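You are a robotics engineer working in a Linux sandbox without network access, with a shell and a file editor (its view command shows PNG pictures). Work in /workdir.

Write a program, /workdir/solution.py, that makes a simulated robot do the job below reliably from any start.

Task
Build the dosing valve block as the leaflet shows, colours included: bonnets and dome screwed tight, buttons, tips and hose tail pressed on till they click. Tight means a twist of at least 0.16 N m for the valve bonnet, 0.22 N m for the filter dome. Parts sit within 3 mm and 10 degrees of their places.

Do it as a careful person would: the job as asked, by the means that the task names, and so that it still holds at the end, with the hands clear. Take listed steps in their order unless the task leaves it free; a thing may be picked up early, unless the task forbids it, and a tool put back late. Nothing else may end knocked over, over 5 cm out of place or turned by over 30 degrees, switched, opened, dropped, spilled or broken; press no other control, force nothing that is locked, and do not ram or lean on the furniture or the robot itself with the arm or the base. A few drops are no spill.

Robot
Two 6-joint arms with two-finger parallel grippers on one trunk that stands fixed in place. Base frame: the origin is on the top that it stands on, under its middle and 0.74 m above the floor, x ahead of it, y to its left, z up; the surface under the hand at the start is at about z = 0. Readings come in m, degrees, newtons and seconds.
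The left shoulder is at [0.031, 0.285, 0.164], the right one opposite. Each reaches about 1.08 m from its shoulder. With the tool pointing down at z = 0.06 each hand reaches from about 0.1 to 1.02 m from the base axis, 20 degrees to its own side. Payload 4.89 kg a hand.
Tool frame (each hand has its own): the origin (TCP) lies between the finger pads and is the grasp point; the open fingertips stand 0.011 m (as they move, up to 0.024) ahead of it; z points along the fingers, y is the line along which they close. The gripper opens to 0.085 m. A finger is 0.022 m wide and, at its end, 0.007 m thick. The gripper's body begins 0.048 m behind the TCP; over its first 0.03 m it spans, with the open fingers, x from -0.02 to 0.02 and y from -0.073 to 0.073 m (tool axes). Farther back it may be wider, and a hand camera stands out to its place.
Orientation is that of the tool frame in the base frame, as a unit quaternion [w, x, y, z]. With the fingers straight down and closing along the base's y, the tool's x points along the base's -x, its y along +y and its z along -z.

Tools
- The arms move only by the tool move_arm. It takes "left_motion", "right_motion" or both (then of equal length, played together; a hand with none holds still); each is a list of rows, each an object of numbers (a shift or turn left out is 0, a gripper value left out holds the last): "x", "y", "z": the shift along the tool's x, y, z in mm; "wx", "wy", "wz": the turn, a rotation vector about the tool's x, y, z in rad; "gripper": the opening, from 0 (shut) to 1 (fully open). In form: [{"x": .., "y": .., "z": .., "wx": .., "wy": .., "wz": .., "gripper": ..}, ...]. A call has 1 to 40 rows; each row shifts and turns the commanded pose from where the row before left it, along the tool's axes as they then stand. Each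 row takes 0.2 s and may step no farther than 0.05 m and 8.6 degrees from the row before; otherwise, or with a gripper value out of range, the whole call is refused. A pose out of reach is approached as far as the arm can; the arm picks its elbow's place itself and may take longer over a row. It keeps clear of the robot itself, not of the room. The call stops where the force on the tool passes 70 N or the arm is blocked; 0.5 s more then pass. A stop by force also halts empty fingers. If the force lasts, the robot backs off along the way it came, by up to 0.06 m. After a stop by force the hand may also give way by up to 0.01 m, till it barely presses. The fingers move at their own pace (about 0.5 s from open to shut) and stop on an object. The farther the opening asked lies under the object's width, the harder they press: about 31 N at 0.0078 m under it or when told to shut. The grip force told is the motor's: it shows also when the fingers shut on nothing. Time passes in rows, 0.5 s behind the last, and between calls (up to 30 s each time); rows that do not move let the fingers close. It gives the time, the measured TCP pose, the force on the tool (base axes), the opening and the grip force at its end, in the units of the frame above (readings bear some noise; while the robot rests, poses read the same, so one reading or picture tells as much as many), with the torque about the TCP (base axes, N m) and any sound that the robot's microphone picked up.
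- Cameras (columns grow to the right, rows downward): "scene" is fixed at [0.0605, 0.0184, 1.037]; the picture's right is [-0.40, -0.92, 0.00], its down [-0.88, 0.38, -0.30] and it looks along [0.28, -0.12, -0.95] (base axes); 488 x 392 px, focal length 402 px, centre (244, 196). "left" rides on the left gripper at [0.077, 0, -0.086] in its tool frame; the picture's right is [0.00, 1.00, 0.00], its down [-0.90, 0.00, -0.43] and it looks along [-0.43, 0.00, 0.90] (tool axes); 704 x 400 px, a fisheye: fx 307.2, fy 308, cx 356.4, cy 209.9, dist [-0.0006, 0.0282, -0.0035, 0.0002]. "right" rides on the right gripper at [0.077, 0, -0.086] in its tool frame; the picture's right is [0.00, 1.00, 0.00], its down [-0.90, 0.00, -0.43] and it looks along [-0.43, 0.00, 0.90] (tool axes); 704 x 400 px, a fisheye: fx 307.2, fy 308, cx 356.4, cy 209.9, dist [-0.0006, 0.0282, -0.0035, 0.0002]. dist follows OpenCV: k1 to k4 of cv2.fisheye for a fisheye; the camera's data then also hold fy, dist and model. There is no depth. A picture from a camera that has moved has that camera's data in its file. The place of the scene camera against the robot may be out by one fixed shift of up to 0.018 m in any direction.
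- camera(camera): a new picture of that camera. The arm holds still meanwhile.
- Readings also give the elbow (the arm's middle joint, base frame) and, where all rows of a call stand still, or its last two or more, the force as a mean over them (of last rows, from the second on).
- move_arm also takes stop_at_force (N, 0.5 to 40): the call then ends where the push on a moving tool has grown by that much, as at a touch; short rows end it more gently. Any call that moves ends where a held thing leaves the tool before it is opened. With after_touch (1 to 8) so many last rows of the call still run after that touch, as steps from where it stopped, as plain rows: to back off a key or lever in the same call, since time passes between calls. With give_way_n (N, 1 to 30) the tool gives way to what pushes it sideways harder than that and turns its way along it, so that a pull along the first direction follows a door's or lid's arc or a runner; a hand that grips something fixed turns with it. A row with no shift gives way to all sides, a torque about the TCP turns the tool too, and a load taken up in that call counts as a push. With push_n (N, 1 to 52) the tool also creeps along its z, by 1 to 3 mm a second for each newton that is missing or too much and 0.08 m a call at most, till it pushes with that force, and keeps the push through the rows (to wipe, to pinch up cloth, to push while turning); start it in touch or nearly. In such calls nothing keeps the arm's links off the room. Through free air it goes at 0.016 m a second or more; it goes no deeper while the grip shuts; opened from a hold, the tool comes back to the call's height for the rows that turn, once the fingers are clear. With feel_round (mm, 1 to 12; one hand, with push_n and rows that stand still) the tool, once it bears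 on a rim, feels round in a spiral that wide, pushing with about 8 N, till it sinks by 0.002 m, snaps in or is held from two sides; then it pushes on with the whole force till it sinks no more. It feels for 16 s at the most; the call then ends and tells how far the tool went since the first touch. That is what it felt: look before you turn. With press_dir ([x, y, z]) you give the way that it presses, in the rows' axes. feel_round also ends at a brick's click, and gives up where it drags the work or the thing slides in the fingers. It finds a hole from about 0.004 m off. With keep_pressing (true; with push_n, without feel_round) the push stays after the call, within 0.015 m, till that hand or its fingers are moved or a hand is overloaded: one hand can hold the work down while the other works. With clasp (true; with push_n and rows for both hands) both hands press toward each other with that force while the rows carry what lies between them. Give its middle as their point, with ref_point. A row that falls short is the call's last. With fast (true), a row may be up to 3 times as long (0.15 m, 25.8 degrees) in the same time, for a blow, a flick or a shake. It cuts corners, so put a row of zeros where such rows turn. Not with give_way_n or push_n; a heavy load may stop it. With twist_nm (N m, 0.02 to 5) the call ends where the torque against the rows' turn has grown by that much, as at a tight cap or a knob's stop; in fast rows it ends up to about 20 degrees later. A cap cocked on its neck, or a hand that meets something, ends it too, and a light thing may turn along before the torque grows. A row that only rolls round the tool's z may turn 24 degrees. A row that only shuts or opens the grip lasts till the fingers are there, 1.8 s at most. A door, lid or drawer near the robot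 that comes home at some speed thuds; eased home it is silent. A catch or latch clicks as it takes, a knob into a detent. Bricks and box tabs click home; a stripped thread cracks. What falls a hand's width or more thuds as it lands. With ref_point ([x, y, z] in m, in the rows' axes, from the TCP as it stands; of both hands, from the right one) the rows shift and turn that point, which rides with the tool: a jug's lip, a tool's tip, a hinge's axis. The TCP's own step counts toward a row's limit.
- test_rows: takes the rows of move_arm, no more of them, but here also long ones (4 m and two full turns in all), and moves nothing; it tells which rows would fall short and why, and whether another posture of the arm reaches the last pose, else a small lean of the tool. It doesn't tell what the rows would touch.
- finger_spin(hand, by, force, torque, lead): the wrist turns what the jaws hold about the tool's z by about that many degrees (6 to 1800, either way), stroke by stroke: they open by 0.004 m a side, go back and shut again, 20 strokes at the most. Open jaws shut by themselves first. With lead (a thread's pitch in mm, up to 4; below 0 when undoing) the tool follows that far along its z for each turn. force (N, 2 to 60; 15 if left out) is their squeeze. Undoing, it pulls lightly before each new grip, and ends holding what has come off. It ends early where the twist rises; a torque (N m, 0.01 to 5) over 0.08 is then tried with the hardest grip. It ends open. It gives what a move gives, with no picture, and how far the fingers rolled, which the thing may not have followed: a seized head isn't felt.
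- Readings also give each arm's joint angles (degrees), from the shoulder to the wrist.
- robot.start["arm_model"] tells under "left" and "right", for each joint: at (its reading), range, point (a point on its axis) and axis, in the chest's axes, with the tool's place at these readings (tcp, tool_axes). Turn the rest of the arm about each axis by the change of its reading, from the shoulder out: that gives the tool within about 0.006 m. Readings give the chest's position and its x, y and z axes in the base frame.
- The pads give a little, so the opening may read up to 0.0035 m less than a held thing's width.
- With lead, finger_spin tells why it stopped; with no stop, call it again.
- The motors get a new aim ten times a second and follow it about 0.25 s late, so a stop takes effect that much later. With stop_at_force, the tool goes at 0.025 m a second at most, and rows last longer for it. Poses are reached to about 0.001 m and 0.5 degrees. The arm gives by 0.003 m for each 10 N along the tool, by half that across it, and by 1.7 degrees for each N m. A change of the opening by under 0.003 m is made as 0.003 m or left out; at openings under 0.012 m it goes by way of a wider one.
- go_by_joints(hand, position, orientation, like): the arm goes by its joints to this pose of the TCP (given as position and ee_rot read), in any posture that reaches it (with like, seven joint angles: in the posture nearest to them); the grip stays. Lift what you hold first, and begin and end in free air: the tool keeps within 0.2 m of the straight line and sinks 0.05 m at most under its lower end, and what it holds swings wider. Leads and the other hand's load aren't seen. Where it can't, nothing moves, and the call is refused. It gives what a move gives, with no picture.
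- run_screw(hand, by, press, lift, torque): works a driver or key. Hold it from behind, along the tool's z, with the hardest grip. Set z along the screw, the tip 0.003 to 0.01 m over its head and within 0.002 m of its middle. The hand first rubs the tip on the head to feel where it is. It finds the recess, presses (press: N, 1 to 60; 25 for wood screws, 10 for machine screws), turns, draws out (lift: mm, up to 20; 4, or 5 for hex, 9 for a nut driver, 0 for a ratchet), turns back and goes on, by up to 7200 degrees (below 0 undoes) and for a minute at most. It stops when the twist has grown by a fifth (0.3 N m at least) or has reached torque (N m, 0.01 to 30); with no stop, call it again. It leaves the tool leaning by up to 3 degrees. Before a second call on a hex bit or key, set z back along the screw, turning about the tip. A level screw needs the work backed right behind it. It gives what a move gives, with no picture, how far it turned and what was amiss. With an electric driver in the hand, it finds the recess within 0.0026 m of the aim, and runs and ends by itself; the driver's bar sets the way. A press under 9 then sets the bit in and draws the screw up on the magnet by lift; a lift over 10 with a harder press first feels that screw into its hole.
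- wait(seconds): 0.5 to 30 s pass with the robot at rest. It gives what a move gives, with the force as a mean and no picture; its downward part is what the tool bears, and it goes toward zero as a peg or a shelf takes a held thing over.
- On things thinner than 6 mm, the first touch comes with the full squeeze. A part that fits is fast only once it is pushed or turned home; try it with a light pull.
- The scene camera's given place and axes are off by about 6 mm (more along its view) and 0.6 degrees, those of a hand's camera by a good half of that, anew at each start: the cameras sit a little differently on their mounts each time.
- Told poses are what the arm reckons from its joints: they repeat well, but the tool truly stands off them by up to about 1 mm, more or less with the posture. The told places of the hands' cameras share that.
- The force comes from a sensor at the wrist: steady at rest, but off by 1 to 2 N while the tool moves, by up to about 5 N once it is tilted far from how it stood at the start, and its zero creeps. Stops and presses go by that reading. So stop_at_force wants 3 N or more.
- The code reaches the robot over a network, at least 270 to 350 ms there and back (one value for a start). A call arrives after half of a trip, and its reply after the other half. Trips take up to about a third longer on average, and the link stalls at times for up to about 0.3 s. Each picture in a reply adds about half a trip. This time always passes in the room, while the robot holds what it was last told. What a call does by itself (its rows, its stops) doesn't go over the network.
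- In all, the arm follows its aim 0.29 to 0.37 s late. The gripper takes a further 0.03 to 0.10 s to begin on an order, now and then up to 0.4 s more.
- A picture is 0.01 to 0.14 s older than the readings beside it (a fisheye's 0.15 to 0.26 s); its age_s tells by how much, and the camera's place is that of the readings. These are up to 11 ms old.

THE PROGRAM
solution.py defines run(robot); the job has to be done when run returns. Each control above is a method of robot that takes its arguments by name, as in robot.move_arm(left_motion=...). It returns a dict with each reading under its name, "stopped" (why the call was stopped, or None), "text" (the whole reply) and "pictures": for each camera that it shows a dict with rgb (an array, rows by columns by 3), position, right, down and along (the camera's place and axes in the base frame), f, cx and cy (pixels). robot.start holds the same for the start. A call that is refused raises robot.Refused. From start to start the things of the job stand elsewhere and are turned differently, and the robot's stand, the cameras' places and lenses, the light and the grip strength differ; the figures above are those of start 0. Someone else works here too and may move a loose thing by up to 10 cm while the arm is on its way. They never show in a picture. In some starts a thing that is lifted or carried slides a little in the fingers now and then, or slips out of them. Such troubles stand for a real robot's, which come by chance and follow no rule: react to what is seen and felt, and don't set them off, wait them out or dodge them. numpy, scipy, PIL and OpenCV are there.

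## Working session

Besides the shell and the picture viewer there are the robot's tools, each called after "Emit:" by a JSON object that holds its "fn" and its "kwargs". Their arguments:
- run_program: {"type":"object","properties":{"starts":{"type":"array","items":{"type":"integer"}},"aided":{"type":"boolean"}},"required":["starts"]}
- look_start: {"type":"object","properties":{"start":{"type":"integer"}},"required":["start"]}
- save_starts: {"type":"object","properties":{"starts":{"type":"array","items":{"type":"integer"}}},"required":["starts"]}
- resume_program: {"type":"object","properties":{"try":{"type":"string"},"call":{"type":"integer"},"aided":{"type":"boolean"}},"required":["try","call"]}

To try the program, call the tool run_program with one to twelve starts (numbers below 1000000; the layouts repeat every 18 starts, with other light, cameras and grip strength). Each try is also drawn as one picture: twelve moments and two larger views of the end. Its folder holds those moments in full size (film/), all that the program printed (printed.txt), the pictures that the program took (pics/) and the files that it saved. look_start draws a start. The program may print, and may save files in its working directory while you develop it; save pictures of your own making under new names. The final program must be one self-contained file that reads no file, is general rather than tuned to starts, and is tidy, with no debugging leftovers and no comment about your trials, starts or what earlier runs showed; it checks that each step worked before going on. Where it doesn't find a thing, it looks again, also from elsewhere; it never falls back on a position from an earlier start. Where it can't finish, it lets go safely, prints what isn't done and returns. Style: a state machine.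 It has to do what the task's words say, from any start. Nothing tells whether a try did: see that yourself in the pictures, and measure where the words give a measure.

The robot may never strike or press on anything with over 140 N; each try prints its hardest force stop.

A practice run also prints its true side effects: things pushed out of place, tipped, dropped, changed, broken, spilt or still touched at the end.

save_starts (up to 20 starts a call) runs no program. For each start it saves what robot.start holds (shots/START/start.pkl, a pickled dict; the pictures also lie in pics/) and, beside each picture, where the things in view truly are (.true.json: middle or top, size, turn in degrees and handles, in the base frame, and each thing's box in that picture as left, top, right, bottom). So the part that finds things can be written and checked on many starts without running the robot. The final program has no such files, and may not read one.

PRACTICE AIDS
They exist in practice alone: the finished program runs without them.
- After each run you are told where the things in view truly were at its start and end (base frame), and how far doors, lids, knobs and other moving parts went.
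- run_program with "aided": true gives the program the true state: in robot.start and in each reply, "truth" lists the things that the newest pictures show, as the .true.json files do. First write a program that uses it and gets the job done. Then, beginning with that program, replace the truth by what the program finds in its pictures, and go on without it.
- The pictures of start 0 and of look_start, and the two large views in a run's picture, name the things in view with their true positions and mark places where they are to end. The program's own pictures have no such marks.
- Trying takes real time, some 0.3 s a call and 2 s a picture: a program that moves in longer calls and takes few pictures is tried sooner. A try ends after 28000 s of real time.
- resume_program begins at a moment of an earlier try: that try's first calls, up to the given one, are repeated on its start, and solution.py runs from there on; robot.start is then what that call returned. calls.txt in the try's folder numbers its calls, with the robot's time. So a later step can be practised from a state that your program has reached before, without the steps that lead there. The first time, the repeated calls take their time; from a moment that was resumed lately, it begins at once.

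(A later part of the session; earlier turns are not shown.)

```bash
cd /workdir && cat src/c_camera.py src/d_shapes.py src/e_parts.py
```

```text
# ---------------------------------------------------------------- pictures

OPPONENTS = np.float32([[1, -0.5, -0.5], [0, 0.866, -0.866], [1 / 3, 1 / 3, 1 / 3]])
# A paint's hue, the tolerance of that hue and the least colour strength.
HUES = {"red": (5, 11, 0.6), "orange": (31, 7, 0.65), "yellow": (53, 8, 0.6), "brass": (50, 9, 0.55),
        "green": (130, 16, 0.33), "teal": (178, 13, 0.33), "blue": (213, 13, 0.45),
        "purple": (279, 20, 0.33), "wood": (36, 16, 0.33)}
# A colourless paint's range of lightness, as a logarithm against the block's grey.
GREYS = {"white": (0.1, 9), "grey": (-0.6, 0.3), "steel": (-1.2, 9), "black": (-9, -0.5), "dark": (-9, -0.4)}


def camera_axes(picture):
    u, _, vt = np.linalg.svd(np.column_stack([picture[key] for key in ("right", "down", "along")]))
    return u @ vt


def ramp(value, zero, one):
    return np.clip((value - zero) / (one - zero), 0, 1)


class Camera:
    """A hand camera: its place on the tool as told and as calibrated, and its colour cast."""

    def __init__(self, picture, tool_p, tool_R):
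        self.told_R = tool_R.T @ camera_axes(picture)
        self.told_p = tool_R.T @ (1000 * np.array(picture["position"]) - tool_p)
        self.error = np.zeros(6)        # a shift and a turn in the tool frame
        self.offset = np.zeros(3)       # how far the arm truly stands off its told poses
        self.white = np.full(3, 4.8)    # the logarithm of what the block's grey reads


class View:
    """One picture of a hand camera, with the pose of the tool that it was taken from."""

    def __init__(self, camera, picture, tool_p, gap):
        self.camera, self.told_p, self.gap = camera, tool_p, gap
        self.tool_R = camera_axes(picture) @ camera.told_R.T
        self.focal = np.array([picture["f"], picture["fy"]])
        self.centre = np.array([picture["cx"], picture["cy"]])
        self.lens = picture["dist"]
        self.rgb = np.asarray(picture["rgb"], np.uint8)
        self.size = np.array(self.rgb.shape[1::-1])
        self.maps = {}
        self.update()

    def update(self):
        """Takes over the camera's newest calibration."""
        camera = self.camera
        self.tool_p = self.told_p + camera.offset
        self.eye = self.tool_p + self.tool_R @ (camera.told_p + camera.error[:3])
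        self.R = self.tool_R @ rotation(camera.error[3:]) @ camera.told_R

    def project(self, points):
        local = (points - self.eye) @ self.R
        out = np.hypot(local[..., 0], local[..., 1]) + 1e-9
        angle = np.arctan2(out, local[..., 2])
        square, k = angle * angle, self.lens
        bent = angle * (1 + square * (k[0] + square * (k[1] + square * (k[2] + square * k[3]))))
        return local[..., :2] * (bent / out)[..., None] * self.focal + self.centre

    def sees(self, points):
        """Which points are inside the picture and not behind the gripper."""
        pixels = self.project(points)
        seen = ((pixels > 5) & (pixels < self.size - 6)).all(axis=-1)
        seen &= np.linalg.norm(pixels - self.size / 2, axis=-1) < self.size[0] / 2 - 12
        eye, rays = (self.eye - self.tool_p) @ self.tool_R, (points - self.eye) @ self.tool_R
        g, t = self.gap / 2, fingertip(self.gap)
        for low, high in (([-11, g - 0.3, -60], [11, g + 14, t]),
                          ([-14, g + 2, -90], [14, g + 28, t - 40]),
                          ([-19, 0, -120], [19, 0.5 * g + 52, -46])):
            for flip in ([1, 1, 1], [1, -1, 1]):
                seen &= ~ray_hits_box(eye * flip, rays * flip, low, high)
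        return seen

    def map(self, name):
        """The picture's tones, its edges ("grain") or its likeness to a paint, kept as integers."""
        if name not in self.maps:
            if name == "tone":
                values = cv2.GaussianBlur(np.sqrt(self.rgb + np.float32(8)), (0, 0), 0.7)
            else:
                values = self.grain() if name == "grain" else self.likeness(name)
            self.maps[name] = (1000 * values).astype(np.int16)
        return self.maps[name]

    def read(self, name, pixels):
        flat = np.asarray(pixels, np.float32).reshape(len(pixels), -1, 2)
        values = cv2.remap(self.map(name), flat, None, cv2.INTER_LINEAR)
        return values.reshape(pixels.shape[:-1] + values.shape[2:]) / np.float32(1000)

    def grain(self):
        """The direction of the edges as a vector of the doubled angle, and how clear they are."""
        gx = cv2.Sobel(self.map("tone"), cv2.CV_32F, 1, 0, scale=1 / 8000)
        gy = cv2.Sobel(self.map("tone"), cv2.CV_32F, 0, 1, scale=1 / 8000)
        xx, yy, xy = (gx * gx).sum(axis=2), (gy * gy).sum(axis=2), (gx * gy).sum(axis=2)
        return np.dstack([xx - yy, 2 * xy, xx + yy]) / (xx + yy + 0.17 ** 2)[..., None]

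    def likeness(self, paint):
        logs = np.log(cv2.GaussianBlur(self.rgb, (3, 3), 0.6) + np.float32(8)) - np.float32(self.camera.white)
        warm, green, light = cv2.split(cv2.transform(logs, OPPONENTS))
        strength, hue = cv2.cartToPolar(warm, green, angleInDegrees=True)
        if paint in HUES:
            middle, width, least = HUES[paint]
            return ramp(np.abs(wrap(hue - middle)), 1.6 * width, width) * ramp(strength, 0.7 * least, least)
        darkest, lightest = GREYS[paint]
        like = ramp(light, darkest - 0.3, darkest) * ramp(light, lightest + 0.3, lightest)
        if paint == "steel":
            glitter = np.abs(light - cv2.GaussianBlur(light, (0, 0), 2.5))
            like *= ramp(cv2.GaussianBlur(glitter, (0, 0), 2), 0.04, 0.12)
        return like if paint == "dark" else like * ramp(strength, 0.32, 0.2)

    def support(self, points, tangents, shifts):
        """How well the picture's edges follow an outline (-1 to 1), for each shifted copy of it."""
        dx, dy = unit(self.project(points + 0.1 * tangents) - self.project(points)).T
        grain = self.read("grain", self.project(points + shifts[:, None]))
        return (grain[..., 0] * (dy * dy - dx * dx) - grain[..., 1] * 2 * dx * dy).mean(axis=1)

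    def find_edges(self, points, tangents, reach):
        """Looks across each piece of outline for an edge, up to reach pixels away.

        Gives how far off it lies, whether there is one, and how that distance
        changes as the point moves.
        """
        pixels = self.project(points)
        slopes = np.stack([self.project(points + 0.1 * e) - pixels for e in np.eye(3)], axis=1) / 0.1
        normals = unit(np.einsum("nk,nkc->nc", tangents, slopes))[:, ::-1] * [1, -1]
        steps = np.arange(-reach - 1, reach + 1.01, 0.5)
        tones = self.read("tone", pixels[:, None] + steps[:, None] * normals[:, None])
        contrast = np.linalg.norm(tones[:, 2:] - tones[:, :-2], axis=-1)
        before, here, after, steps = contrast[:, :-2], contrast[:, 1:-1], contrast[:, 2:], steps[2:-2]
        peaks = (here >= before) & (here > after) & (here > 0.12)
        best = np.argmax(peaks * np.sqrt(here) * np.exp(-0.8 * (steps / reach) ** 2), axis=1)
        before, here, after, found = (a[np.arange(len(best)), best] for a in (before, here, after, peaks))
        offsets = steps[best] + 0.25 * np.clip((before - after) / (before - 2 * here + after - 1e-9), -1, 1)
        return offsets, found, np.einsum("nkc,nc->nk", slopes, normals)


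def robust_step(slopes, offsets, scale, spread, strayed):
    """The change of parameters that best explains the offsets, given their prior spread."""
    step = np.zeros(len(spread))
    stiffness = np.diag(1 / np.asarray(spread, float) ** 2)
    for _ in range(5):
        weights = 1 / (1 + ((offsets - slopes @ step) / scale) ** 2)
        step = np.linalg.solve(slopes.T @ (slopes * weights[:, None]) + stiffness,
                               slopes.T @ (weights * offsets) - stiffness @ strayed)
    return step


# ---------------------------------------------------------------- turned shapes

class Shape:
    """A turned part. Its profile runs from the foot's middle round to the top's middle.

    Each row holds a radius, a height and the paint of the stretch that begins there:
    "" where its colour tells nothing, None where its edges tell nothing either.
    par is the share of its outline that a picture usually bears out.
    """

    def __init__(self, name, paint, profile, par=0.7):
        self.name, self.par = name, par
        self.corners = np.array([row[:2] for row in profile], float)
        self.paints = [row[2] for row in profile[:-1]]
        self.radius, self.height = self.corners.max(axis=0)
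        self.paint = paint
        self.sections = np.array([(max(a[0], b[0]), a[1], b[1])
                                  for a, b in zip(self.corners, self.corners[1:]) if b[1] > a[1]]).reshape(-1, 3)
        self.bore, self.reach = self.corners[:, 0].min(), np.hypot(self.radius, self.height / 2)
        self.solid = np.zeros((1000, 400), np.uint8)
        cv2.fillPoly(self.solid, [np.round(10 * self.corners + [0, 100]).astype(np.int32)], 1)
        self.solid = cv2.erode(self.solid, np.ones((5, 5), np.uint8))
        self.looks = {}

    def shows(self, points, eye):
        """Which points of the surface the part doesn't hide itself."""
        walk = points[:, None] + unit(eye - points)[:, None] * np.arange(0.8, 75, 0.8)[:, None]
        out = np.minimum(10 * np.hypot(walk[..., 0], walk[..., 1]), 399).astype(int)
        return ~self.solid[np.clip(10 * walk[..., 2] + 100, 0, 999).astype(int), out].any(axis=1)

    def look(self, eye_out, eye_up):
        """The outline (points, tangents) and the faces (points, paints) seen from the +x side."""
        slant = round(np.degrees(np.arctan2(eye_out, eye_up - self.height / 2)) / 4)
        far = round(6 * np.log(np.hypot(eye_out, eye_up - self.height / 2)))
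        if (slant, far) not in self.looks:
            eye = np.exp(far / 6) * about_y(4 * slant + 0.1)[:, 2] + self.height / 2 * UP
            self.looks[slant, far] = (*self.outline(eye), *self.faces(eye))
        return self.looks[slant, far]

    def outline(self, eye):
        stretches = np.diff(self.corners, axis=0)
        normals = unit(stretches[:, ::-1] * [1, -1])
        spacing = max(1.6, self.radius / 7)
        points, tangents = [], []
        for k, (r, z) in enumerate(self.corners[1:-1], start=1):
            if None in self.paints[k - 1:k + 1]:
                continue
            turn = np.linspace(0, 2 * np.pi, max(int(2 * np.pi * r / spacing), 8), endpoint=False)
            below, above = (n[0] * (eye[0] * np.cos(turn) - r) + n[1] * (eye[2] - z) > 0
                            for n in normals[k - 1:k + 1])
            crease = normals[k - 1] @ normals[k] < 0.5 or self.paints[k - 1] != self.paints[k]
            turn = turn[(below != above) | (below & crease)]
            points.append(round_axis(r, turn, z))
            tangents.append(round_axis(1, turn + np.pi / 2, 0))
        for corner, stretch, normal, paint in zip(self.corners, stretches, normals, self.paints):
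            count = int(np.linalg.norm(stretch) / spacing)
            if normal[0] < 0.05 or not count or paint is None:
                continue
            r, z = (corner + ((np.arange(count) + 0.5) / count)[:, None] * stretch).T
            cosine = (r - normal[1] / normal[0] * (eye[2] - z)) / eye[0]
            r, z, cosine = (a[abs(cosine) < 1] for a in (r, z, cosine))
            for turn in (np.arccos(cosine), -np.arccos(cosine)):
                points.append(round_axis(r, turn, z))
                tangents.append(unit(round_axis(stretch[0], turn, stretch[1])))
        points, tangents = np.vstack(points), np.vstack(tangents)
        shown = self.shows(points, eye)
        return points[shown], tangents[shown]

    def faces(self, eye):
        stretches = np.diff(self.corners, axis=0)
        areas = np.cumsum(np.linalg.norm(stretches, axis=1) * (self.corners[:-1, 0] + self.corners[1:, 0]))
        along = np.interp((np.arange(200) + 0.5) / 200, np.append(0, areas) / areas[-1], np.arange(len(self.corners)))
        k, turn = along.astype(int), 2.39996 * np.arange(200)
        r, z = (self.corners[k] + (along - k)[:, None] * stretches[k]).T
        points = round_axis(r, turn, z)
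        facing = (unit(round_axis(stretches[k, 1], turn, -stretches[k, 0])) * unit(eye - points)).sum(axis=1)
        paints = np.array([paint or "" for paint in self.paints])[k]
        shown = (facing > 0.3) & self.shows(points, eye) & (paints != "")
        return points[shown], paints[shown]


def round_axis(radius, turn, height):
    return np.stack(np.broadcast_arrays(radius * np.cos(turn), radius * np.sin(turn), height + 0.0), axis=-1)


@dataclass(eq=False)
class Thing:
    """A shape at a place: the middle of its length, and the way from its foot to its top."""
    shape: Shape
    centre: np.ndarray
    axis: np.ndarray
    score: float = 0.0

    def at(self, height):
        """The point on the axis at this height over the foot."""
        return self.centre + (height - self.shape.height / 2) * self.axis

    def seen_from(self, eye):
        foot = self.at(0)
        up = (eye - foot) @ self.axis
        out = eye - foot - up * self.axis + 1e-6
        axes = np.array([unit(out), np.cross(self.axis, unit(out)), self.axis])
        edges, tangents, faces, paints = self.shape.look(np.linalg.norm(out), up)
        return foot + edges @ axes, tangents @ axes, foot + faces @ axes, paints

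    @property
    def lean(self):
        return angle_between(self.axis, UP)

    def distance(self, points):
        d = points - self.at(0)
        along = (d @ self.axis)[..., None]
        out = np.sqrt(np.maximum((d * d).sum(axis=-1, keepdims=True) - along ** 2, 0))
        radius, low, high = self.shape.sections.T
        outside = np.maximum(out - radius, self.shape.bore - out if self.shape.bore else -np.inf)
        return corner_distance(outside, np.maximum(low - along, along - high)).min(axis=-1)

    def balls(self):
        heights = np.linspace(0.15, 0.85, 4) * self.shape.height
        return np.array([[*self.at(height), np.hypot(self.shape.radius, heights[0])] for height in heights])

    def held_at(self, pose):
        """This thing in the frame of a tool."""
        return replace(self, centre=(self.centre - pose.p) @ pose.R, axis=self.axis @ pose.R)

    def carried_by(self, pose):
        """This thing of a tool's frame in the base frame."""
        return replace(self, centre=pose.R @ self.centre + pose.p, axis=pose.R @ self.axis)

    def overlaps(self, other):
        depth = min(other.distance(self.balls()[:, :3]).min(), self.distance(other.balls()[:, :3]).min())
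        return depth < 0.3 * min(self.shape.radius, other.shape.radius) or np.linalg.norm(self.centre - other.centre) < 8

    def beats(self, other):
        """Whether this is the better of two matches of the same part."""
        return other.shape is self.shape and self.score >= other.score and self.overlaps(other)


def stem(paint):
    return Shape("stem", paint, [
        (0, 0, paint), (2.8, 0, paint), (3.9, 1.6, paint), (3.9, 17, paint), (7, 24, paint), (9.8, 24, paint),
        (9.8, 29, paint), (3.9, 29, paint), (3.9, 70.3, paint), (2.8, 72, paint), (0, 72, None)])


def button(paint):
    return Shape("button", paint, [
        (0, 8, None), (4.5, 8, ""), (4.5, 0, paint), (12.9, 0, paint), (12.9, 11, paint), (9.6, 14.6, paint),
        (0, 15, None)])


def nozzle(paint):
    return Shape("nozzle", paint, [
        (0, 0, paint), (5.8, 0, paint), (7, 2, paint), (7, 17, paint), (10.9, 17, paint), (10.9, 35, paint),
        (3.7, 35, "dark"), (3.7, 25, None), (0, 25, None)])


def tip(paint):
    return Shape("tip", paint, [
        (0, 0, paint), (2.4, 0, paint), (3.3, 1.6, paint), (3.3, 10.2, paint), (6.7, 10.2, paint),
        (6.7, 21.8, paint), (3.6, 21.8, paint), (2.7, 30, paint), (0, 30, None)], par=0.5)


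GASKET = Shape("gasket", "orange", [
    (16.2, 2.5, "orange"), (16.2, 0, "orange"), (21.3, 0, "orange"), (21.3, 5, "orange"),
    (16.2, 5, "orange"), (16.2, 2.5, None)])
SEAT = Shape("seat", "green", [
    (0, 6.5, None), (4.2, 6.5, ""), (4.2, 0, "green"), (10, 0, "green"), (10.9, 1.5, "green"), (10.9, 14, "green"),
    (4.2, 14, ""), (4.2, 7.5, None), (0, 7.5, None)])
FILTER = Shape("filter", "teal", [
    (0, 0, "teal"), (8.7, 0, "teal"), (10, 1.5, "teal"), (10, 6, "grey"), (10, 36, "teal"), (10, 41, "teal"),
    (9.3, 42, "teal"), (0, 42, None)])
SPRING = Shape("spring", "steel", [(0, 0, "steel"), (7.1, 0, "steel"), (7.1, 20, "steel"), (0, 20, None)], par=0.4)
DOME = Shape("dome", "black", [
    (0, 0, ""), (21, 0, "black"), (21, 8, ""), (19.3, 11, ""), (19.3, 56, ""), (0, 56, None)], par=0.55)
BONNET = Shape("bonnet", "white", [
    (0, 40, None), (16, 40, ""), (16, 0, "white"), (19.7, 0, "white"), (19.7, 48.5, ""), (18.7, 52, "white"),
    (4.2, 52, "dark"), (4.2, 44, None), (0, 44, None)])
TAIL = Shape("hose tail", "brass", [
    (0, 0, "brass"), (4.5, 0, "brass"), (5.5, 2, "brass"), (5.5, 11, "brass"), (9.7, 11, "brass"),
    (9.7, 21, "brass"), (5.8, 21, "brass"), (5.8, 40, "brass"), (5.1, 42, "brass"), (0, 42, None)], par=0.5)
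STEMS = {paint: stem(paint) for paint in ("blue", "red")}
BUTTONS = {paint: button(paint) for paint in ("blue", "red")}
NOZZLES = {paint: nozzle(paint) for paint in ("white", "black")}
TIPS = {paint: tip(paint) for paint in ("yellow", "purple")}
SHAPES = [GASKET, SEAT, FILTER, SPRING, DOME, BONNET, TAIL,
          *STEMS.values(), *BUTTONS.values(), *NOZZLES.values(), *TIPS.values()]
```

```bash
cd /workdir && cat src/f_block.py src/g_finding.py
```

```text
# ---------------------------------------------------------------- the block and its surroundings

BLOCK_HEIGHT, MAT_HEIGHT = 43.0, 9.0
PITCH = 90.0                    # between the bosses
FRONT = -52.0                   # the row of holes, from the bosses
LEFT, MIDDLE, RIGHT = PITCH, 0.0, -PITCH
LEAFLET_WIDTH, LEAFLET_DEPTH, LEAFLET_HEIGHT = 420.0, 184.0, 262.0


def boss(bore, height, ring=None):
    return Shape("boss", ring, [
        (0, -1, None), (28, -1, None), (28, 0, ring and ""), (26, 0, ring), (20.4, 0, ring and ""),
        (17, 0, None), (17, height, None), (bore + 1, height, ""), (bore, height, ""), (bore, height - 2, None),
        (0, height - 2, None)])


def hole(radius):
    return Shape("hole", None, [(0, -1, None), (radius + 2, -1, None), (radius + 2, 0, ""), (radius, 0, "dark"),
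                                (0, 0, None)])


LANDMARKS = [(boss(10.7, 18), 0, LEFT), (boss(11.4, 16, "blue"), 0, MIDDLE), (boss(11.4, 16, "red"), 0, RIGHT),
             (hole(6), FRONT, LEFT), (hole(7.5), FRONT, MIDDLE), (hole(7.5), FRONT, RIGHT)]


@dataclass(frozen=True)
class Block:
    """The block's frame: its origin lies on the top face under the middle boss, x points away."""
    origin: np.ndarray
    heading: float

    @property
    def R(self):
        return about_z(self.heading)

    def point(self, x, y, z=0.0):
        return np.stack(np.broadcast_arrays(x, y, z), axis=-1) @ self.R.T + self.origin

    def local(self, points):
        return (points - self.origin) @ self.R

    def box(self, low, high):
        low, high = np.array(low, float), np.array(high, float)
        return Box(self.point(*(low + high) / 2), self.R, (high - low) / 2)

    def landmarks(self):
        return [Thing(shape, self.point(x, y, shape.height / 2), UP) for shape, x, y in LANDMARKS]


class Plan:
    """A grid of points on the table, and what the pictures show there."""

    STEP = 3.0

    def __init__(self, views, height_at, seen=None):
        xs, ys = np.arange(30, 760, self.STEP), np.arange(-600, 600, self.STEP)
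        self.points = np.stack([*np.meshgrid(xs, ys, indexing="ij"), np.zeros((len(xs), len(ys)))], axis=-1)
        self.points[..., 2] = height_at(self.points)
        self.sights = []
        for view in views:
            sparse = self.points[::3, ::3]
            weight = view.sees(sparse) * (300 / np.linalg.norm(sparse - view.eye, axis=-1)) ** 4
            if seen:
                weight *= seen(view, sparse)
            weight = cv2.erode(np.float32(weight).repeat(3, 0).repeat(3, 1), np.ones((3, 3)))
            self.sights.append((view, np.float32(view.project(self.points)), weight[:len(xs), :len(ys)]))
        self.total = sum(weight for _, _, weight in self.sights) + 0.02

    def mean(self, value):
        return sum(value(view, pixels) * weight for view, pixels, weight in self.sights) / self.total

    def paint(self, paint):
        return self.mean(lambda view, pixels: view.read(paint, pixels))

    def clutter(self):
        """How much the edges round each point run in all directions, unlike those of a straight border."""
        def measure(view, pixels):
            a, b, clear = cv2.split(cv2.GaussianBlur(view.read("grain", pixels), (0, 0), 5 / self.STEP))
            return clear - np.hypot(a, b)
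        clutter = self.mean(measure)
        return clutter - cv2.medianBlur(np.uint8(255 * clutter.clip(0, 1)), 41) / 255

    def peaks(self, values, least, apart, most):
        values, found = values.copy(), []
        while len(found) < most and values.max() > least:
            i, j = np.unravel_index(values.argmax(), values.shape)
            found.append(self.points[i, j])
            cv2.circle(values, (int(j), int(i)), int(apart / self.STEP), 0, -1)
        return found


class Relief:
    """Things of one height that stand on the marked cells of a plan."""

    def __init__(self, plan, cells, top):
        self.corner, self.top = plan.points[0, 0, :2], top
        self.away = Plan.STEP * (ndimage.distance_transform_edt(~cells) - 0.5) if cells.any() else 999.0 + cells

    def distance(self, points):
        cells = np.moveaxis(points[..., :2] - self.corner, -1, 0) / Plan.STEP
        away = ndimage.map_coordinates(self.away, cells.reshape(2, -1), order=1, mode="nearest")
        return np.hypot(np.maximum(away.reshape(cells.shape[1:]), 0), np.maximum(points[..., 2] - self.top, 0))


def find_block(views):
    """Finds the blue and the red ring a pitch apart; None if they don't show."""
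    plan = Plan(views, lambda points: BLOCK_HEIGHT)
    radius = plan.STEP * np.hypot(*np.mgrid[-12:13, -12:13])
    ring, beside = abs(radius - 23) < 4, (radius < 15) | (abs(radius - 33) < 3)
    kernel = ring / ring.sum() - beside / beside.sum()
    blues, reds = (plan.peaks(cv2.filter2D(plan.paint(paint), -1, kernel), 0.15, 30, 4) for paint in ("blue", "red"))
    for blue in blues:
        for red in reds:
            if abs(np.linalg.norm(blue - red) - PITCH) < 9:
                return Block(blue, heading_of(blue - red) - 90)
    return None


def calibrate(camera, views, block):
    """Fits the camera's mounting and the block's pose to the pictures; None if they don't agree."""
    camera.error, camera.offset = np.zeros(6), np.zeros(3)
    spread, strayed = np.array([5, 5, 5, 1, 1, 1, 10, 10, 10, 4]), np.zeros(10)
    for reach in (12, 10, 8, 6, 4, 3, 2, 2):
        slopes, offsets, count = [], [], 0
        for view in views:
            view.update()
            outlines = [mark.seen_from(view.eye) for mark in block.landmarks()]
            points, tangents = (np.vstack([outline[k] for outline in outlines]) for k in (0, 1))
            seen = view.sees(points)
            if not seen.any():
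                continue
            points = points[seen]
            offset, found, slope = view.find_edges(points, tangents[seen], reach)
            slopes.append(np.hstack([-slope @ view.tool_R, -np.radians(np.cross(points - view.eye, slope)) @ view.tool_R,
                                     slope, np.radians(np.cross(points - block.origin, slope))[:, 2:]])[found])
            offsets.append(offset[found])
            count += len(points)
        if count < 300:
            return None
        offsets = np.concatenate(offsets)
        step = robust_step(np.vstack(slopes), offsets, max(0.5, reach / 4), spread, strayed)
        strayed += step
        camera.error = strayed[:6].copy()
        block = Block(block.origin + step[6:9], block.heading + step[9])
    return block if (np.abs(offsets) < 0.8).sum() > 0.7 * count else None


def balance_white(camera, views, block):
    x, y = np.meshgrid(np.arange(-60.0, 21, 8), [-55.0, -45, -35, 35, 45, 55])
    points = block.point(x.ravel(), y.ravel())
    tones = np.vstack([view.read("tone", view.project(points))[view.sees(points)] for view in views])
    camera.white = 2 * np.log(np.median(tones, axis=0))


def find_leaflet(views, block):
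    """The frame in the middle of the leaflet's foot, found by its two slanting sides."""
    slope, shifts = np.array([LEAFLET_DEPTH, 0, LEAFLET_HEIGHT]), np.arange(-90, 90.1, 1.5)
    sides = np.vstack([np.outer(np.linspace(0.03, 0.55, 20), slope) + [0, y, 0]
                       for y in (-LEAFLET_WIDTH / 2, LEAFLET_WIDTH / 2)])
    best, found = -np.inf, None
    for back in np.arange(86, 117, 5.0):
        for turn in np.arange(-4.5, 4.6, 1.5):
            foot = Block(block.point(back, 0, -BLOCK_HEIGHT), block.heading + turn)
            points, moves = foot.point(*sides.T), np.outer(shifts, foot.R[:, 1])
            total = np.zeros(len(shifts))
            for view in views:
                shown = view.sees(points)
                if shown.any():
                    total += shown.sum() * view.support(points[shown], foot.R @ unit(slope), moves)
            if total.max() > best:
                best, found = total.max(), Block(foot.origin + moves[total.argmax()], foot.heading)
    return found


class Bench:
    """What stays put: the table, the block on its mat and the leaflet."""

    def __init__(self, block, leaflet):
        self.block, self.leaflet = block, leaflet
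        self.table = block.origin[2] - BLOCK_HEIGHT
        self.steps = [block.box([-230, -390, -60], [80, 390, MAT_HEIGHT - BLOCK_HEIGHT]),
                      block.box([-82, -148, -60], [42, 148, -30]),
                      block.box([-70, -125, -60], [30, 125, 0])]
        lean = np.degrees(np.arctan2(LEAFLET_DEPTH, LEAFLET_HEIGHT))
        length = np.hypot(LEAFLET_DEPTH, LEAFLET_HEIGHT)
        panel_R = leaflet.R @ about_y(lean)
        self.panel = Box(leaflet.origin + panel_R @ [30, 0, length / 2], panel_R,
                         np.array([33, LEAFLET_WIDTH / 2 + 2, length / 2 + 4]))
        self.top = Box(np.array([0, 0, self.table - 100]), np.eye(3), np.array([3000, 3000, 100]))
        self.bosses = [Post(block.point(0, y, height), 15.8) for y, height in ((LEFT, 18), (MIDDLE, 16), (RIGHT, 16))]
        self.fixtures = [self.panel, leaflet.box([0, -LEAFLET_WIDTH / 2, 0], [LEAFLET_DEPTH, LEAFLET_WIDTH / 2, 10]),
                         *self.bosses, *(Post(SHOULDER * [1, side, 1] + 70 * UP, 80) for side in (1, -1)),
                         Post(np.array([-20.0, 0, 900]), 70)]
        self.stands = self.bystanders = None

    @property
    def solids(self):
        return [self.top, *self.steps, *self.fixtures, self.stands, self.bystanders]

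    def find_props(self, views):
        """Notes the parts' wooden stands, and what is larger and warm in colour, as things to keep off."""
        plan = Plan(views, lambda points: self.ground(points) + 11, self.in_sight)
        wood, orange = plan.paint("wood") > 0.4, plan.paint("orange") > 0.6
        on_mat = self.ground(plan.points) > self.table
        stands = wood & on_mat & ~ndimage.binary_dilation(orange, iterations=2)
        large = ndimage.binary_opening(ndimage.binary_fill_holes(wood | orange) & ~on_mat, np.ones((9, 9)))
        self.stands = Relief(plan, ndimage.binary_fill_holes(stands), self.table + MAT_HEIGHT + 12.5)
        self.bystanders = Relief(plan, ndimage.binary_dilation(large, iterations=3), self.table + 95)

    def open_ground(self, points):
        """Which points lie where a part may be found."""
        x, y, _ = np.moveaxis(self.block.local(points), -1, 0)
        free = (x < 230) & (abs(y) < 500) & (self.bystanders.distance(points) > 5)
        for _, mark_x, mark_y in LANDMARKS:
            free &= np.hypot(x - mark_x, y - mark_y) > 12
        for solid in self.fixtures:
            free &= solid.distance(points) > 5
        return free

    def ground(self, points):
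        """The height of what lies under the points."""
        height = np.full(points.shape[:-1], self.table)
        for step in self.steps:
            inside = (np.abs((points - step.centre) @ step.R) < step.half)[..., :2].all(axis=-1)
            height = np.where(inside, step.centre[2] + step.half[2], height)
        return height

    def in_sight(self, view, points):
        """Which points neither the block nor the leaflet hides from this view."""
        hidden = False
        for box in (self.steps[-1], self.panel):
            hidden = hidden | ray_hits_box((view.eye - box.centre) @ box.R, (points - view.eye) @ box.R,
                                           1 - box.half, box.half - 1)
        return ~hidden


# ---------------------------------------------------------------- finding the parts

def rate(thing, views, shifts, shown):
    """How well the pictures bear out a thing's outline and paints, for each shifted copy of it."""
    total, weights = 0.0, 0.0
    for view in views:
        edges, tangents, faces, paints = thing.seen_from(view.eye)
        seen = shown(view, np.vstack([edges, faces]))
        on_edge, on_face = seen[:len(edges)], seen[len(edges):]
        if on_edge.sum() < 8 or not on_face.any():
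            continue
        thin = max(1, on_edge.sum() // 45) if len(shifts) > 1 else 1
        outline = view.support(edges[on_edge][::thin], tangents[on_edge][::thin], shifts)
        pixels, paints = view.project(faces[on_face][::thin] + shifts[:, None]), paints[on_face][::thin]
        colour = sum(view.read(paint, pixels[:, paints == paint]).sum(axis=1) for paint in set(paints)) / len(paints)
        total += on_edge.mean() * outline * ramp(colour, 0.25, 0.9)
        weights += on_edge.mean()
    return total / max(weights, 0.5 * len(views)) / thing.shape.par + np.zeros(len(shifts))


def refine(thing, views, shown, spread, reaches=(4, 3, 2, 2), axes=np.eye(3)):
    """Moves a thing onto the pictures' edges; spread says how far it may shift along and turn about the axes."""
    thing, strayed = replace(thing), np.zeros(6)
    for reach in reaches:
        slopes, offsets = [np.zeros((0, 6))], [np.zeros(0)]
        for view in views:
            edges, tangents, _, _ = thing.seen_from(view.eye)
            seen = shown(view, edges)
            if seen.any():
                offset, found, slope = view.find_edges(edges[seen], tangents[seen], reach)
                turning = np.radians(np.cross(edges[seen] - thing.centre, slope))
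                slopes.append(np.hstack([slope @ axes, turning @ axes])[found])
                offsets.append(offset[found])
        step = robust_step(np.vstack(slopes), np.concatenate(offsets), max(0.5, reach / 4), spread, strayed)
        strayed += step
        thing.centre, thing.axis = thing.centre + axes @ step[:3], rotation(axes @ step[3:]) @ thing.axis
    thing.score = float(rate(thing, views, np.zeros((1, 3)), shown)[0])
    return thing


def resting(shape, point, axis):
    """The shape with this axis, lying or standing on the given point."""
    r, z = shape.corners.T
    drop = (r * np.hypot(axis[0], axis[1]) - (z - shape.height / 2) * axis[2]).max()
    return Thing(shape, point + drop * UP, axis)


def lying_axes(shape):
    """The ways in which a shape can lie: level, or with one end of it on the ground."""
    return [about_z(heading) @ about_y(lean)[:, 2] for lean in LYING.get(shape.name, (90,))
            for heading in range(0, 360, 15)]


LYING = {"stem": (98, 70), "nozzle": (90, 78), "hose tail": (90, 104), "gasket": ()}
RAISED = {"gasket": (0, 7), "hose tail": (0, 2), "tip": (0, 2)}       # by their stands


class Finder:
    """Finds parts in a set of pictures, in which the given solids may hide them."""

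    def __init__(self, bench, views, screens=()):
        self.bench, self.views, self.screens = bench, views, screens

    def shown(self, view, points):
        shown = view.sees(points) & self.bench.in_sight(view, points)
        if self.screens:
            walk = points[:, None] + unit(view.eye - points)[:, None] * np.geomspace(1.5, 100, 24)[:, None]
            for screen in self.screens:
                shown &= screen.distance(walk).min(axis=1) > -0.2
        return shown

    def nearest(self, point, count=3):
        around = point + np.vstack([12 * np.eye(3), -12 * np.eye(3)[:2]])
        views = [view for view in self.views if self.shown(view, around).mean() > 0.7]
        return sorted(views, key=lambda view: np.linalg.norm(view.eye - point))[:count]

    def search(self, shape, point, axes, radius):
        """The best match of a shape near a point, resting with one of the given axes."""
        views = self.nearest(point)
        if not views:
            return None
        step = np.linalg.norm(views[0].eye - point) / 125
        disc = lattice(*[np.arange(-radius, radius + 0.1, step)] * 2, [0], 0)[:, :3]
        disc = disc[np.linalg.norm(disc, axis=1) <= radius]
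        grounds = self.bench.ground(point + disc)
        guesses = []
        for ground in set(grounds):
            shifts = disc[grounds == ground]
            for axis in axes:
                for raised in RAISED.get(shape.name, (0,)) if axis[2] > 0.9 else (0,):
                    thing = resting(shape, np.array([point[0], point[1], ground + raised]), axis)
                    scores = rate(thing, views, shifts, self.shown)
                    guesses.append(Thing(shape, thing.centre + shifts[scores.argmax()], axis, scores.max()))
        guesses = sorted(guesses, key=lambda thing: -thing.score)[:3]
        return max((self.settle(thing, views) for thing in guesses if thing.score > 0.25),
                   key=lambda thing: thing.score, default=None)

    def settle(self, thing, views):
        """Refines a guess; a thing stands straight unless leaning fits it clearly better."""
        free = refine(thing, views, self.shown, [4, 4, 1.5, 6, 6, 6])
        if abs(thing.axis[2]) < 0.98:
            return free
        straight = refine(replace(thing, axis=np.sign(thing.axis[2]) * UP), views, self.shown, [4, 4, 0.4, 0.01, 0.01, 0.01])
        return free if free.score > straight.score + 0.06 else straight

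    def survey(self, wanted, known):
        """Finds as many of each shape as wanted, keeping off the things already known."""
        plan = Plan(self.views, lambda points: self.bench.ground(points) + 11, self.bench.in_sight)
        free, clutter = self.bench.open_ground(plan.points), plan.clutter()
        matches = []
        for upright in (True, False):
            for shape in sorted(wanted, key=lambda shape: shape.paint in GREYS):
                likely = cv2.GaussianBlur(plan.paint(shape.paint), (0, 0), shape.radius / 2 / plan.STEP)
                if shape.paint in GREYS:
                    likely = clutter * (0.7 + likely) * (upright | (self.bench.stands.away > 6))
                    for thing in known + [match for match in matches if match.score > SURE]:
                        likely *= thing.distance(plan.points) > 8
                radius = max(14, (0.7 if shape.paint in GREYS else 0.4) * shape.height)
                for spot in plan.peaks(likely * free, 0.06, 0.7 * shape.radius + 10, 50 if upright else 20):
                    sure = [match for match in matches if match.score > SURE]
                    if not upright and sum(match.shape is shape for match in sure) >= wanted[shape]:
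                        break
                    if any(thing.distance(spot) < (8 if thing.shape is shape else 0) for thing in known + sure):
                        continue
                    match = self.search(shape, spot, [UP] if upright else [-UP, *lying_axes(shape)], radius)
                    if match and self.bench.open_ground(match.centre) and not any(map(match.overlaps, known)):
                        matches = [other for other in matches if not match.beats(other)]
                        matches += [] if any(other.beats(match) for other in matches) else [match]
        found = []
        for match in sorted(matches, key=self.promise, reverse=True):
            if (match.score > DOUBTFUL and not any(map(match.overlaps, found))
                    and sum(thing.shape is match.shape for thing in found) < wanted[match.shape]):
                found.append(match)
        return found

    def promise(self, match):
        """A match's score, less for what is rare: a part on its head, or on the block."""
        on_block = self.bench.ground(match.centre) > self.bench.table + MAT_HEIGHT + 1
        return match.score * (1 - match.lean / 500) * (0.6 if on_block else 1)


SURE, DOUBTFUL = 0.8, 0.3
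```

```bash
cd /workdir && cat src/h_steps.py src/i_planning.py; cat t20.py dev.py
```

```text
# ---------------------------------------------------------------- the leaflet's steps

@dataclass(frozen=True)
class Step:
    """Where a part goes on the block. The heights are those of its foot over the block's top."""
    shape: Shape
    x: float
    y: float
    rim: float          # where it meets what it goes into or over
    caught: float       # from where on it can be let go
    home: float         # where it ends
    clicks: bool = False
    torque: float = 0.0     # N m, for a part that is screwed on

    def __str__(self):
        colour = f"{self.shape.paint} " if self.shape.name in ("stem", "button", "nozzle", "tip") else ""
        column = {LEFT: "left", MIDDLE: "middle", RIGHT: "right"}[self.y]
        return f"{colour}{self.shape.name} ({column})"

    def thing(self, block, foot):
        return Thing(self.shape, block.point(self.x, self.y, foot + self.shape.height / 2), UP)


THREAD_LEAD = 1.5
VALVES = {MIDDLE: ("blue", "white", "yellow"), RIGHT: ("red", "black", "purple")}
STEPS = [
    Step(GASKET, 0, LEFT, 18, 20, 0),
    *(Step(SEAT, 0, y, 16, 12.5, 10) for y in VALVES),
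    Step(FILTER, 0, LEFT, 18, 13, 10),
    *(Step(STEMS[paints[0]], 0, y, 24, 8, 0) for y, paints in VALVES.items()),
    *(Step(SPRING, 0, y, 72, 45, 29) for y in VALVES),
    Step(DOME, 0, LEFT, 52, 13, 5.5, torque=0.3),
    *(Step(BONNET, 0, y, 72, 10, 2, torque=0.22) for y in VALVES),
    *(Step(BUTTONS[paints[0]], 0, y, 72, 68.5, 63.5, clicks=True) for y, paints in VALVES.items()),
    *(Step(NOZZLES[paints[1]], FRONT, y, 0, -8, -17) for y, paints in VALVES.items()),
    Step(TAIL, FRONT, LEFT, 0, -4, -10, clicks=True),
    *(Step(TIPS[paints[2]], FRONT, y, 18, 12.5, 8, clicks=True) for y, paints in VALVES.items())]


@dataclass(frozen=True)
class Hold:
    """How the jaws take a shape. The heights are counted along its axis."""
    width: float        # what they close on
    low: float          # the stretch that has this width
    high: float
    height: float       # the point that they aim at
    depth: float        # how far the fingertips reach past it
    stands: bool = True     # whether the shape can be stood on its foot
    squeeze: float = 0.0    # the opening asked
    beside: float = 0.0     # how far off the axis they close


HOLDS = {"gasket": Hold(9.4, 0, 5, 2.5, 4, squeeze=6, beside=16.7),
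         "seat": Hold(21.8, 1.5, 14, 11, 3, squeeze=16.5),
         "filter": Hold(20, 0, 42, 31, 6),
         "stem": Hold(7.8, 29, 70, 54, 7, stands=False),
         "spring": Hold(14.2, 0, 20, 13, 5),
         "dome": Hold(38.6, 11, 56, 38, 7),
         "bonnet": Hold(39.4, 0, 50, 38, 7),
         "button": Hold(25.8, 0, 11, 8, 4),
         "nozzle": Hold(21.8, 17, 35, 27, 5),
         "hose tail": Hold(11.6, 21, 41, 32, 7, stands=False),
         "tip": Hold(13.4, 10, 22, 16.3, 3.5, stands=False)}


# ---------------------------------------------------------------- planning

TOUCH = 0.7             # the least room that a planned pose leaves
HOVER = 45.0
HEADINGS = np.arange(-210, 211, 15)


@dataclass
class Grasp:
    arm: Arm
    pose: Pose          # where the jaws close
    width: float        # what they close on
    opening: float      # with which they come down
    held: Thing         # the part in the tool's frame
    goal: Pose = None   # where the part is let go
    staged: bool = False    # whether that is a spot on the mat, from where it is taken anew

    @property
    def hold(self):
        return HOLDS[self.held.shape.name]

    @property
    def by_the_ends(self):
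        return abs(self.held.axis[1]) > 0.7

    @property
    def slant(self):
        """The tilt of the tool at which the part is upright."""
        return float(np.degrees(np.arctan2(self.held.axis[0], -self.held.axis[2])))

    @property
    def rights(self):
        """Whether the arm can tilt the part upright."""
        return not self.by_the_ends and -62 < self.slant < 72

    def pose_for(self, centre, heading, tilt):
        """The tool pose that brings the part's middle to a point."""
        pose = Pose(centre, heading, tilt)
        return pose.shifted(-pose.R @ self.held.centre)


class Planner:
    """Chooses poses and ways that keep the arms off the bench, the given things and each other."""

    def __init__(self, bench, arms, things, shake=0.0):
        self.bench, self.arms, self.things = bench, arms, things
        self.centres = np.array([thing.centre for thing in things]).reshape(-1, 1, 3)
        self.reaches = np.array([thing.shape.reach for thing in things])
        self.resting = {arm: arm_balls(arm.side, arm.rest) for arm in arms}
        self.shake, self.dice = shake, np.random.default_rng(int(shake))

    def room(self, arm, pose, gap, held=None):
        """The least distance of the hand and what it holds from anything, less a margin for the bulk."""
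        limbs = arm_balls(arm.side, pose)
        if limbs is None:
            return -np.inf
        hand = [finger_balls(round(gap, 1)), HAND_BODY + [0, 0, 0, 5]] + ([held.balls()] if held else [])
        balls = np.vstack([carried(np.vstack(hand), pose), limbs + [0, 0, 0, 10]])
        points, radii = balls[:, :3], balls[:, 3]
        near = (np.linalg.norm(points - self.centres, axis=-1) - radii).min(axis=1) - self.reaches < 15
        solids = self.bench.solids + [thing for thing, is_near in zip(self.things, near) if is_near]
        other = next(balls for owner, balls in self.resting.items() if owner is not arm)
        apart = np.linalg.norm(limbs[:, None, :3] - other[:, :3], axis=-1) - limbs[:, 3:] - other[:, 3] - 30
        return min(apart.min(), *((solid.distance(points) - radii).min() for solid in solids))

    def route(self, arm, goal, gap, held=None):
        """The stops of a free way up, across and down to a pose; None if there is none."""
        start, hub = arm.pose, Pose(np.array([330.0, 170 * arm.side, 0]))
        for margin in (10, 3):
            for via in ([], [replace(start, tilt=0), replace(goal, tilt=0)], [hub]):
                for lift in (0, 20, 45, 80, 130):
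                    stops = [pose.at_height(max(start.p[2], goal.p[2]) + lift) for pose in (start, *via, goal)]
                    poses = stops[:1] + [pose for a, b in zip(stops, stops[1:]) for pose in eased(a, b, 16)]
                    if all(self.room(arm, pose, gap, held) > margin for pose in poses):
                        return stops + [goal]
        return None

    def viewpoint(self, arm, thing, direction, heading=0.0):
        """A free pose from which the camera sees a thing from about this direction; None if there is none."""
        options = []
        for turn, tilt in product(HEADINGS[::2], (-25, -12, 0, 14, 28, 45, 62)):
            pose = Pose(thing.centre, turn, tilt)
            miss = angle_between(pose.R @ arm.camera.told_R[:, 2], -direction)
            cost = miss + 0.06 * abs(turn - heading) + 0.03 * abs(turn) + 0.05 * abs(tilt)
            options += [(cost + 0.3 * more, pose.shifted(pose.R @ [-6, 0, -24 - thing.shape.reach - more]))
                        for more in (0, 25, 60)]
        for _, pose in sorted(options, key=lambda option: option[0])[:200]:
            if self.room(arm, pose, FULL_GAP) > 5:
                return pose
        return None

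    def grasps(self, thing, choices, cost_of):
        """The free ones of the given ways to take a thing, the best first; cost_of may rule one out by None."""
        queue = [(cost + self.shake * self.dice.random(), k, 0, grasp) for k, (cost, grasp) in enumerate(choices)]
        heapq.heapify(queue)
        whole = Planner(self.bench, self.arms, self.things + [thing])
        while queue:
            cost, k, stage, grasp = heapq.heappop(queue)
            arm, pose = grasp.arm, grasp.pose
            if stage == 0:
                more = cost_of(grasp)
            elif stage == 1:
                free = all(whole.room(arm, pose.shifted(rise * UP), gap) > TOUCH for rise, gap in (
                    (0, grasp.opening), (0, grasp.width + 3), (15, grasp.opening), (HOVER, grasp.opening)))
                more = sum(12 * (self.room(arm, pose, grasp.opening + wider) < TOUCH) for wider in (3, 6)) if free else None
            else:
                yield grasp
                continue
            if more is not None:
                heapq.heappush(queue, (cost + more, k, stage + 1, grasp))

    def above_ground(self, pose, width):
        """The pose, raised so far that the fingertips clear the ground."""
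        corners = carried(lattice([-11, 11], [-width / 2 - 3, width / 2 + 3], [fingertip(width)], 0), pose)[:, :3]
        return pose.shifted(max(0, (self.bench.ground(corners) + TOUCH + 0.2 - corners[:, 2]).max()) * UP)

    def choices(self, thing):
        """The conceivable ways to take a thing, each with its cost."""
        hold = HOLDS[thing.shape.name]
        plumb = abs(thing.axis[2]) > 0.99
        headings = HEADINGS if plumb else heading_of(thing.axis) + np.arange(-360, 361, 180)
        tilts = (0, 12, -12, 25, -25, 40, 55, -45, 65) if plumb else range(-60, 71, 5)
        if thing.shape is GASKET and thing.at(0)[2] - self.bench.ground(thing.centre) > 3:
            # Its wall is taken between the rails on which it lies.
            headings = self.bench.block.heading + np.array([-105, -90, -75, 75, 90, 105])
        shifts = [(0, 0), (3, 0), (6, 0)] if plumb else list(product(np.arange(-12, 13, 2.0), (0, 3)))
        band = np.array([thing.at(height) for height in np.arange(hold.low + 0.25, hold.high, 0.5)])
        tip, ways = fingertip(hold.width), []
        for heading, tilt in product(headings[abs(headings) < 235], tilts):
            aimed = Pose(thing.at(hold.height), heading, tilt)
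            R = aimed.R
            aimed = self.above_ground(aimed.shifted(R @ [0, hold.beside, hold.depth - tip]), hold.width)
            for slide, rise in shifts:
                pose = aimed.shifted(slide * thing.axis + rise * UP)
                x, _, z = ((band - pose.p) @ R).T
                contact = 0.5 * ((abs(x) < 10) & (z < tip - 0.8)).sum()
                if contact >= min(4.5, 0.6 * (hold.high - hold.low)):
                    ways.append((2.5 * max(0, 10 - contact) + (2 if plumb else 0.4) * abs(slide) + 2 * rise, pose, hold.width))
        if 80 < thing.lean < 100:
            for heading, tilt in product(headings[abs(headings + 90) < 235] + 90, (0, 20, -20, 40)):
                pose, length = Pose(thing.centre, heading, tilt), thing.shape.height
                pose = pose.shifted(pose.R[:, 2] * (thing.shape.radius - fingertip(length)))
                ways.append((60, self.above_ground(pose, length), length))
        return [(cost + 0.08 * abs(pose.heading) + 4 * (12 - spare) + 0.1 * max(0, -arm.side * (pose.p[1] + 30)),
                 Grasp(arm, pose, width, width + spare, held))
                for cost, pose, width, held in ((*way, thing.held_at(way[1])) for way in ways)
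                for arm, spare in product(self.arms, (12, 7))]

    def cost_to_right(self, grasp):
        if not grasp.rights:
            return None
        tilt, slant = grasp.pose.tilt, grasp.slant
        return abs(tilt) if abs(slant - tilt) < 10 else ((tilt - 15) ** 2 + (slant - 10) ** 2) / 100

    def cost_to_fit(self, grasp, step):
        """None where the fingers are in the way, or where a part to be screwed isn't held along the tool."""
        if not grasp.rights or (step.torque and (abs(grasp.slant) > 4 or abs(grasp.held.centre[0]) > 2)):
            return None
        pose = grasp.pose_for(step.thing(self.bench.block, step.caught).centre, 0, grasp.slant)
        balls = carried(finger_balls(round(grasp.width, 1)), pose)
        below = [thing for thing in self.things if np.linalg.norm(thing.centre - pose.p) < 70]
        if min((solid.distance(balls[:, :3]) - balls[:, 3]).min() for solid in
               (self.bench.steps[-1], *self.bench.bosses, *below)) < TOUCH:
            return None
        return self.cost_to_right(grasp)

    def way_in(self, grasp, step):
        """The pose at which a grasp has brought its part far enough into its place; None if there is none."""
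        centre, width = step.thing(self.bench.block, step.caught).centre, grasp.width
        for heading in sorted(HEADINGS, key=lambda heading: abs(heading) + 0.3 * abs(heading - grasp.pose.heading)):
            pose = grasp.pose_for(centre, heading, grasp.slant)
            if all(self.room(grasp.arm, pose.shifted(rise * UP), gap) > TOUCH for rise, gap in (
                    (0, width), (0, width + 8), (20, width + 8), (step.rim - step.caught + 50, width))):
                return pose
        return None

    def free_spots(self, near):
        """Points on the mat with room around them."""
        x, y = np.meshgrid(np.arange(-200.0, 51, 10), np.arange(-360.0, 361, 10))
        points = self.bench.block.point(x.ravel(), y.ravel(), MAT_HEIGHT - BLOCK_HEIGHT)
        solids = [*self.bench.steps[1:], *self.bench.fixtures, self.bench.stands, self.bench.bystanders, *self.things]
        room = np.min([solid.distance(points + 10 * UP) for solid in solids], axis=0)
        costs = np.where(room > 34, np.linalg.norm(points - near, axis=1) - 8 * np.minimum(room, 55), np.inf)
        while np.isfinite(costs.min()):
            spot = points[costs.argmin()]
            yield spot
            costs[np.linalg.norm(points - spot, axis=1) < 50] = np.inf

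    def ways_down(self, grasp, upright):
        """Poses that stand or lay the held part on the mat, each with the part as it then rests."""
        tilt = grasp.slant
        if not upright:
            tilt = grasp.pose.tilt if grasp.by_the_ends else min(wrap(tilt + np.array([-90, 90])), key=abs)
        headings = sorted(HEADINGS[::2], key=lambda heading: abs(heading - grasp.pose.heading) + 0.5 * abs(heading))
        for spot in islice(self.free_spots(grasp.pose.p), 6):
            for heading in headings:
                rested = resting(grasp.held.shape, spot, Pose(spot, heading, tilt).R @ grasp.held.axis)
                pose = grasp.pose_for(rested.centre, heading, tilt)
                if all(self.room(grasp.arm, pose.shifted((rise + 1.5) * UP), grasp.width + wider) > TOUCH
                       for rise, wider in ((0, 0), (0, 10), (HOVER + 40, 10))):
                    yield pose, rested
                    if upright:
                        break

    def plan(self, thing, step, regrasps=2):
        """A grasp that fits the thing, or else sets it down so that it can be fitted; None if there is none."""
        choices = self.choices(thing)
        for grasp in islice(self.grasps(thing, choices, lambda grasp: self.cost_to_fit(grasp, step)), 20):
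            goal = self.way_in(grasp, step)
            if goal:
                return replace(grasp, goal=goal)
        for more, upright in product(range(regrasps), (True, False)):
            if upright and not HOLDS[thing.shape.name].stands or not upright and step.torque and not more:
                continue
            cost_of = self.cost_to_right if upright else lambda grasp: 0.5 * abs(grasp.pose.tilt)
            ways = ((grasp, *way) for grasp in islice(self.grasps(thing, choices, cost_of), 20)
                    for way in self.ways_down(grasp, upright))
            for grasp, goal, rested in islice(ways, 14):
                if self.plan(rested, step, more):
                    return replace(grasp, goal=goal, staged=True)
        return None
from pf import *
import collections
W=collections.Counter(s.shape for s in STEPS); nm=lambda s:s.paint+' '+s.name
class FA:
    def __init__(s,name,cam): s.name=name; s.side=1 if name=='left' else -1; s.rest=s.pose=Pose(A(480,500*s.side,360),25*s.side); s.camera=cam
def world(k):
    run=f'006_start{k}'; cams,vs,b,lf=ready(run); S=[v for v in vs if v.tag=='survey']; lf=find_leaflet([v for v in S if v.eye[0]>300],b); be=Bench(b,lf); be.find_props(S)
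    f=f'runs/{run}/found.pk'
    if not os.path.exists(f+'2'): pickle.dump([(SHAPES.index(t.shape),t.centre,t.axis,t.score) for t in Finder(be,S).survey(W,[])],open(f+'2','wb'))
    return be,[FA(h,cams[h]) for h in('right','left')],[Thing(SHAPES[i],c,a,s) for i,c,a,s in pickle.load(open(f+'2','rb'))]
if __name__=='__main__':
  for k in sys.argv[1:]:
    be,arms,loose=world(k); placed=[]; out=[]; t00=time.time()
    for st in STEPS:
        t=[x for x in loose if x.shape is st.shape][0]; loose.remove(t)
        if t.shape is SPRING and t.axis[2]<0: t.axis=-t.axis
        if t.shape is SPRING: t=resting(SPRING,A(*t.centre[:2],be.ground(t.centre)),UP)
        t.centre[2]=max(t.centre[2],resting(t.shape,A(*t.centre[:2],be.ground(t.centre)),t.axis).centre[2])
        for it in range(3):
            t0=time.time(); P=Planner(be,arms,loose+placed); g=P.plan(t,st)
            if not g: out.append(f'NONE {st} {t.centre.round()} {t.axis}'); break
            a=g.arm; hov=g.pose.shifted(45*UP); a.pose=a.rest; r1=Planner(be,arms,loose+placed+[t]).route(a,hov,g.opening); a.pose=g.pose; r2=P.route(a,g.goal.shifted(UP*(10 if g.staged else st.rim-st.caught+7)),g.width,g.held)
            if t.lean>8 or abs(g.pose.tilt)>12 or g.goal.heading or not r1 or not r2 or g.opening-g.width<10 or time.time()-t0>3: out.append('%s %s l%.0f h%.0f t%.0f o%.0f>%s h%.0f t%.0f r%s%s %.0fs'%(st.shape.name,a.name[0],t.lean,g.pose.heading,g.pose.tilt,g.opening-g.width,'S' if g.staged else '',g.goal.heading,g.goal.tilt,r1 and len(r1),r2 and len(r2),time.time()-t0))
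            if not g.staged: break
            t=g.held.carried_by(g.goal)
        placed.append(st.thing(be.block,st.home))
    print(k,'%.0fs'%(time.time()-t00),' | '.join(out),flush=True)
import sys,os,pickle,glob,json,time
import numpy as np
np.set_printoptions(suppress=True,linewidth=200,precision=2)
LOG=None
def log(*a):
    global LOG
    if LOG is None: LOG=open('log.txt','w')
    print(*a,file=LOG,flush=True)
class Rec:
    """wraps the robot: logs calls and saves pictures"""
    def __init__(s,robot): s.r=robot; s.start=robot.start; s.Refused=robot.Refused; s.last=robot.start; s.n=0; s.calls=0; s.tag=''; s.t0=time.time()
    def _note(s,name,kw,r):
        s.calls+=1
        if 'left_position' in r: s.last=r
        h=kw.get('hand') or ('left' if 'left_motion' in kw else 'right')
        if name in('camera','test_rows'): return
        o={k:v for k,v in kw.items() if not k.endswith('motion') and k!='hand'}
        extra=[l for l in r.get('text','').split('\n') if l.strip() and not any(l.startswith(p) for p in('time_s','left_','right_','chest'))]
        extra=[l for l in extra if 'joints allow' not in l and not l.startswith('stopped')]; st=(r['stopped'] or '').replace('the force on the tool changed by as much as was asked','TOUCH').split('; the commanded')[0]
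        log(f"#{s.calls} {time.time()-s.t0:.0f}/{r['time_s']:.0f}s {name[:6]} {h[0]}",np.round(np.array(r[h+'_position'])*1000,1),'F',np.round(r[h+'_force'],1),'Tz %.2f'%r[h+'_wrist_torque'][2],'g %.1f/%.0f'%(r[h+'_finger_gap']*1000,r[h+'_gripper_force']),o or '',st,' | '.join(extra)[:400])
    def camera(s,camera):
        r=s.r.camera(camera=camera); s.n+=1; s._note('camera',{},r)
        pickle.dump((camera,r['pictures'][camera],{k:v for k,v in s.last.items() if k not in('pictures','truth')},s.tag,r.get('truth')),open(f'p{s.n:03d}.pkl','wb')); log(f'#{s.calls} pic {s.n}',s.tag); return r
    def __getattr__(s,name):
        f=getattr(s.r,name)
        def g(**kw):
            r=f(**kw); s._note(name,kw,r); return r
        return g
```

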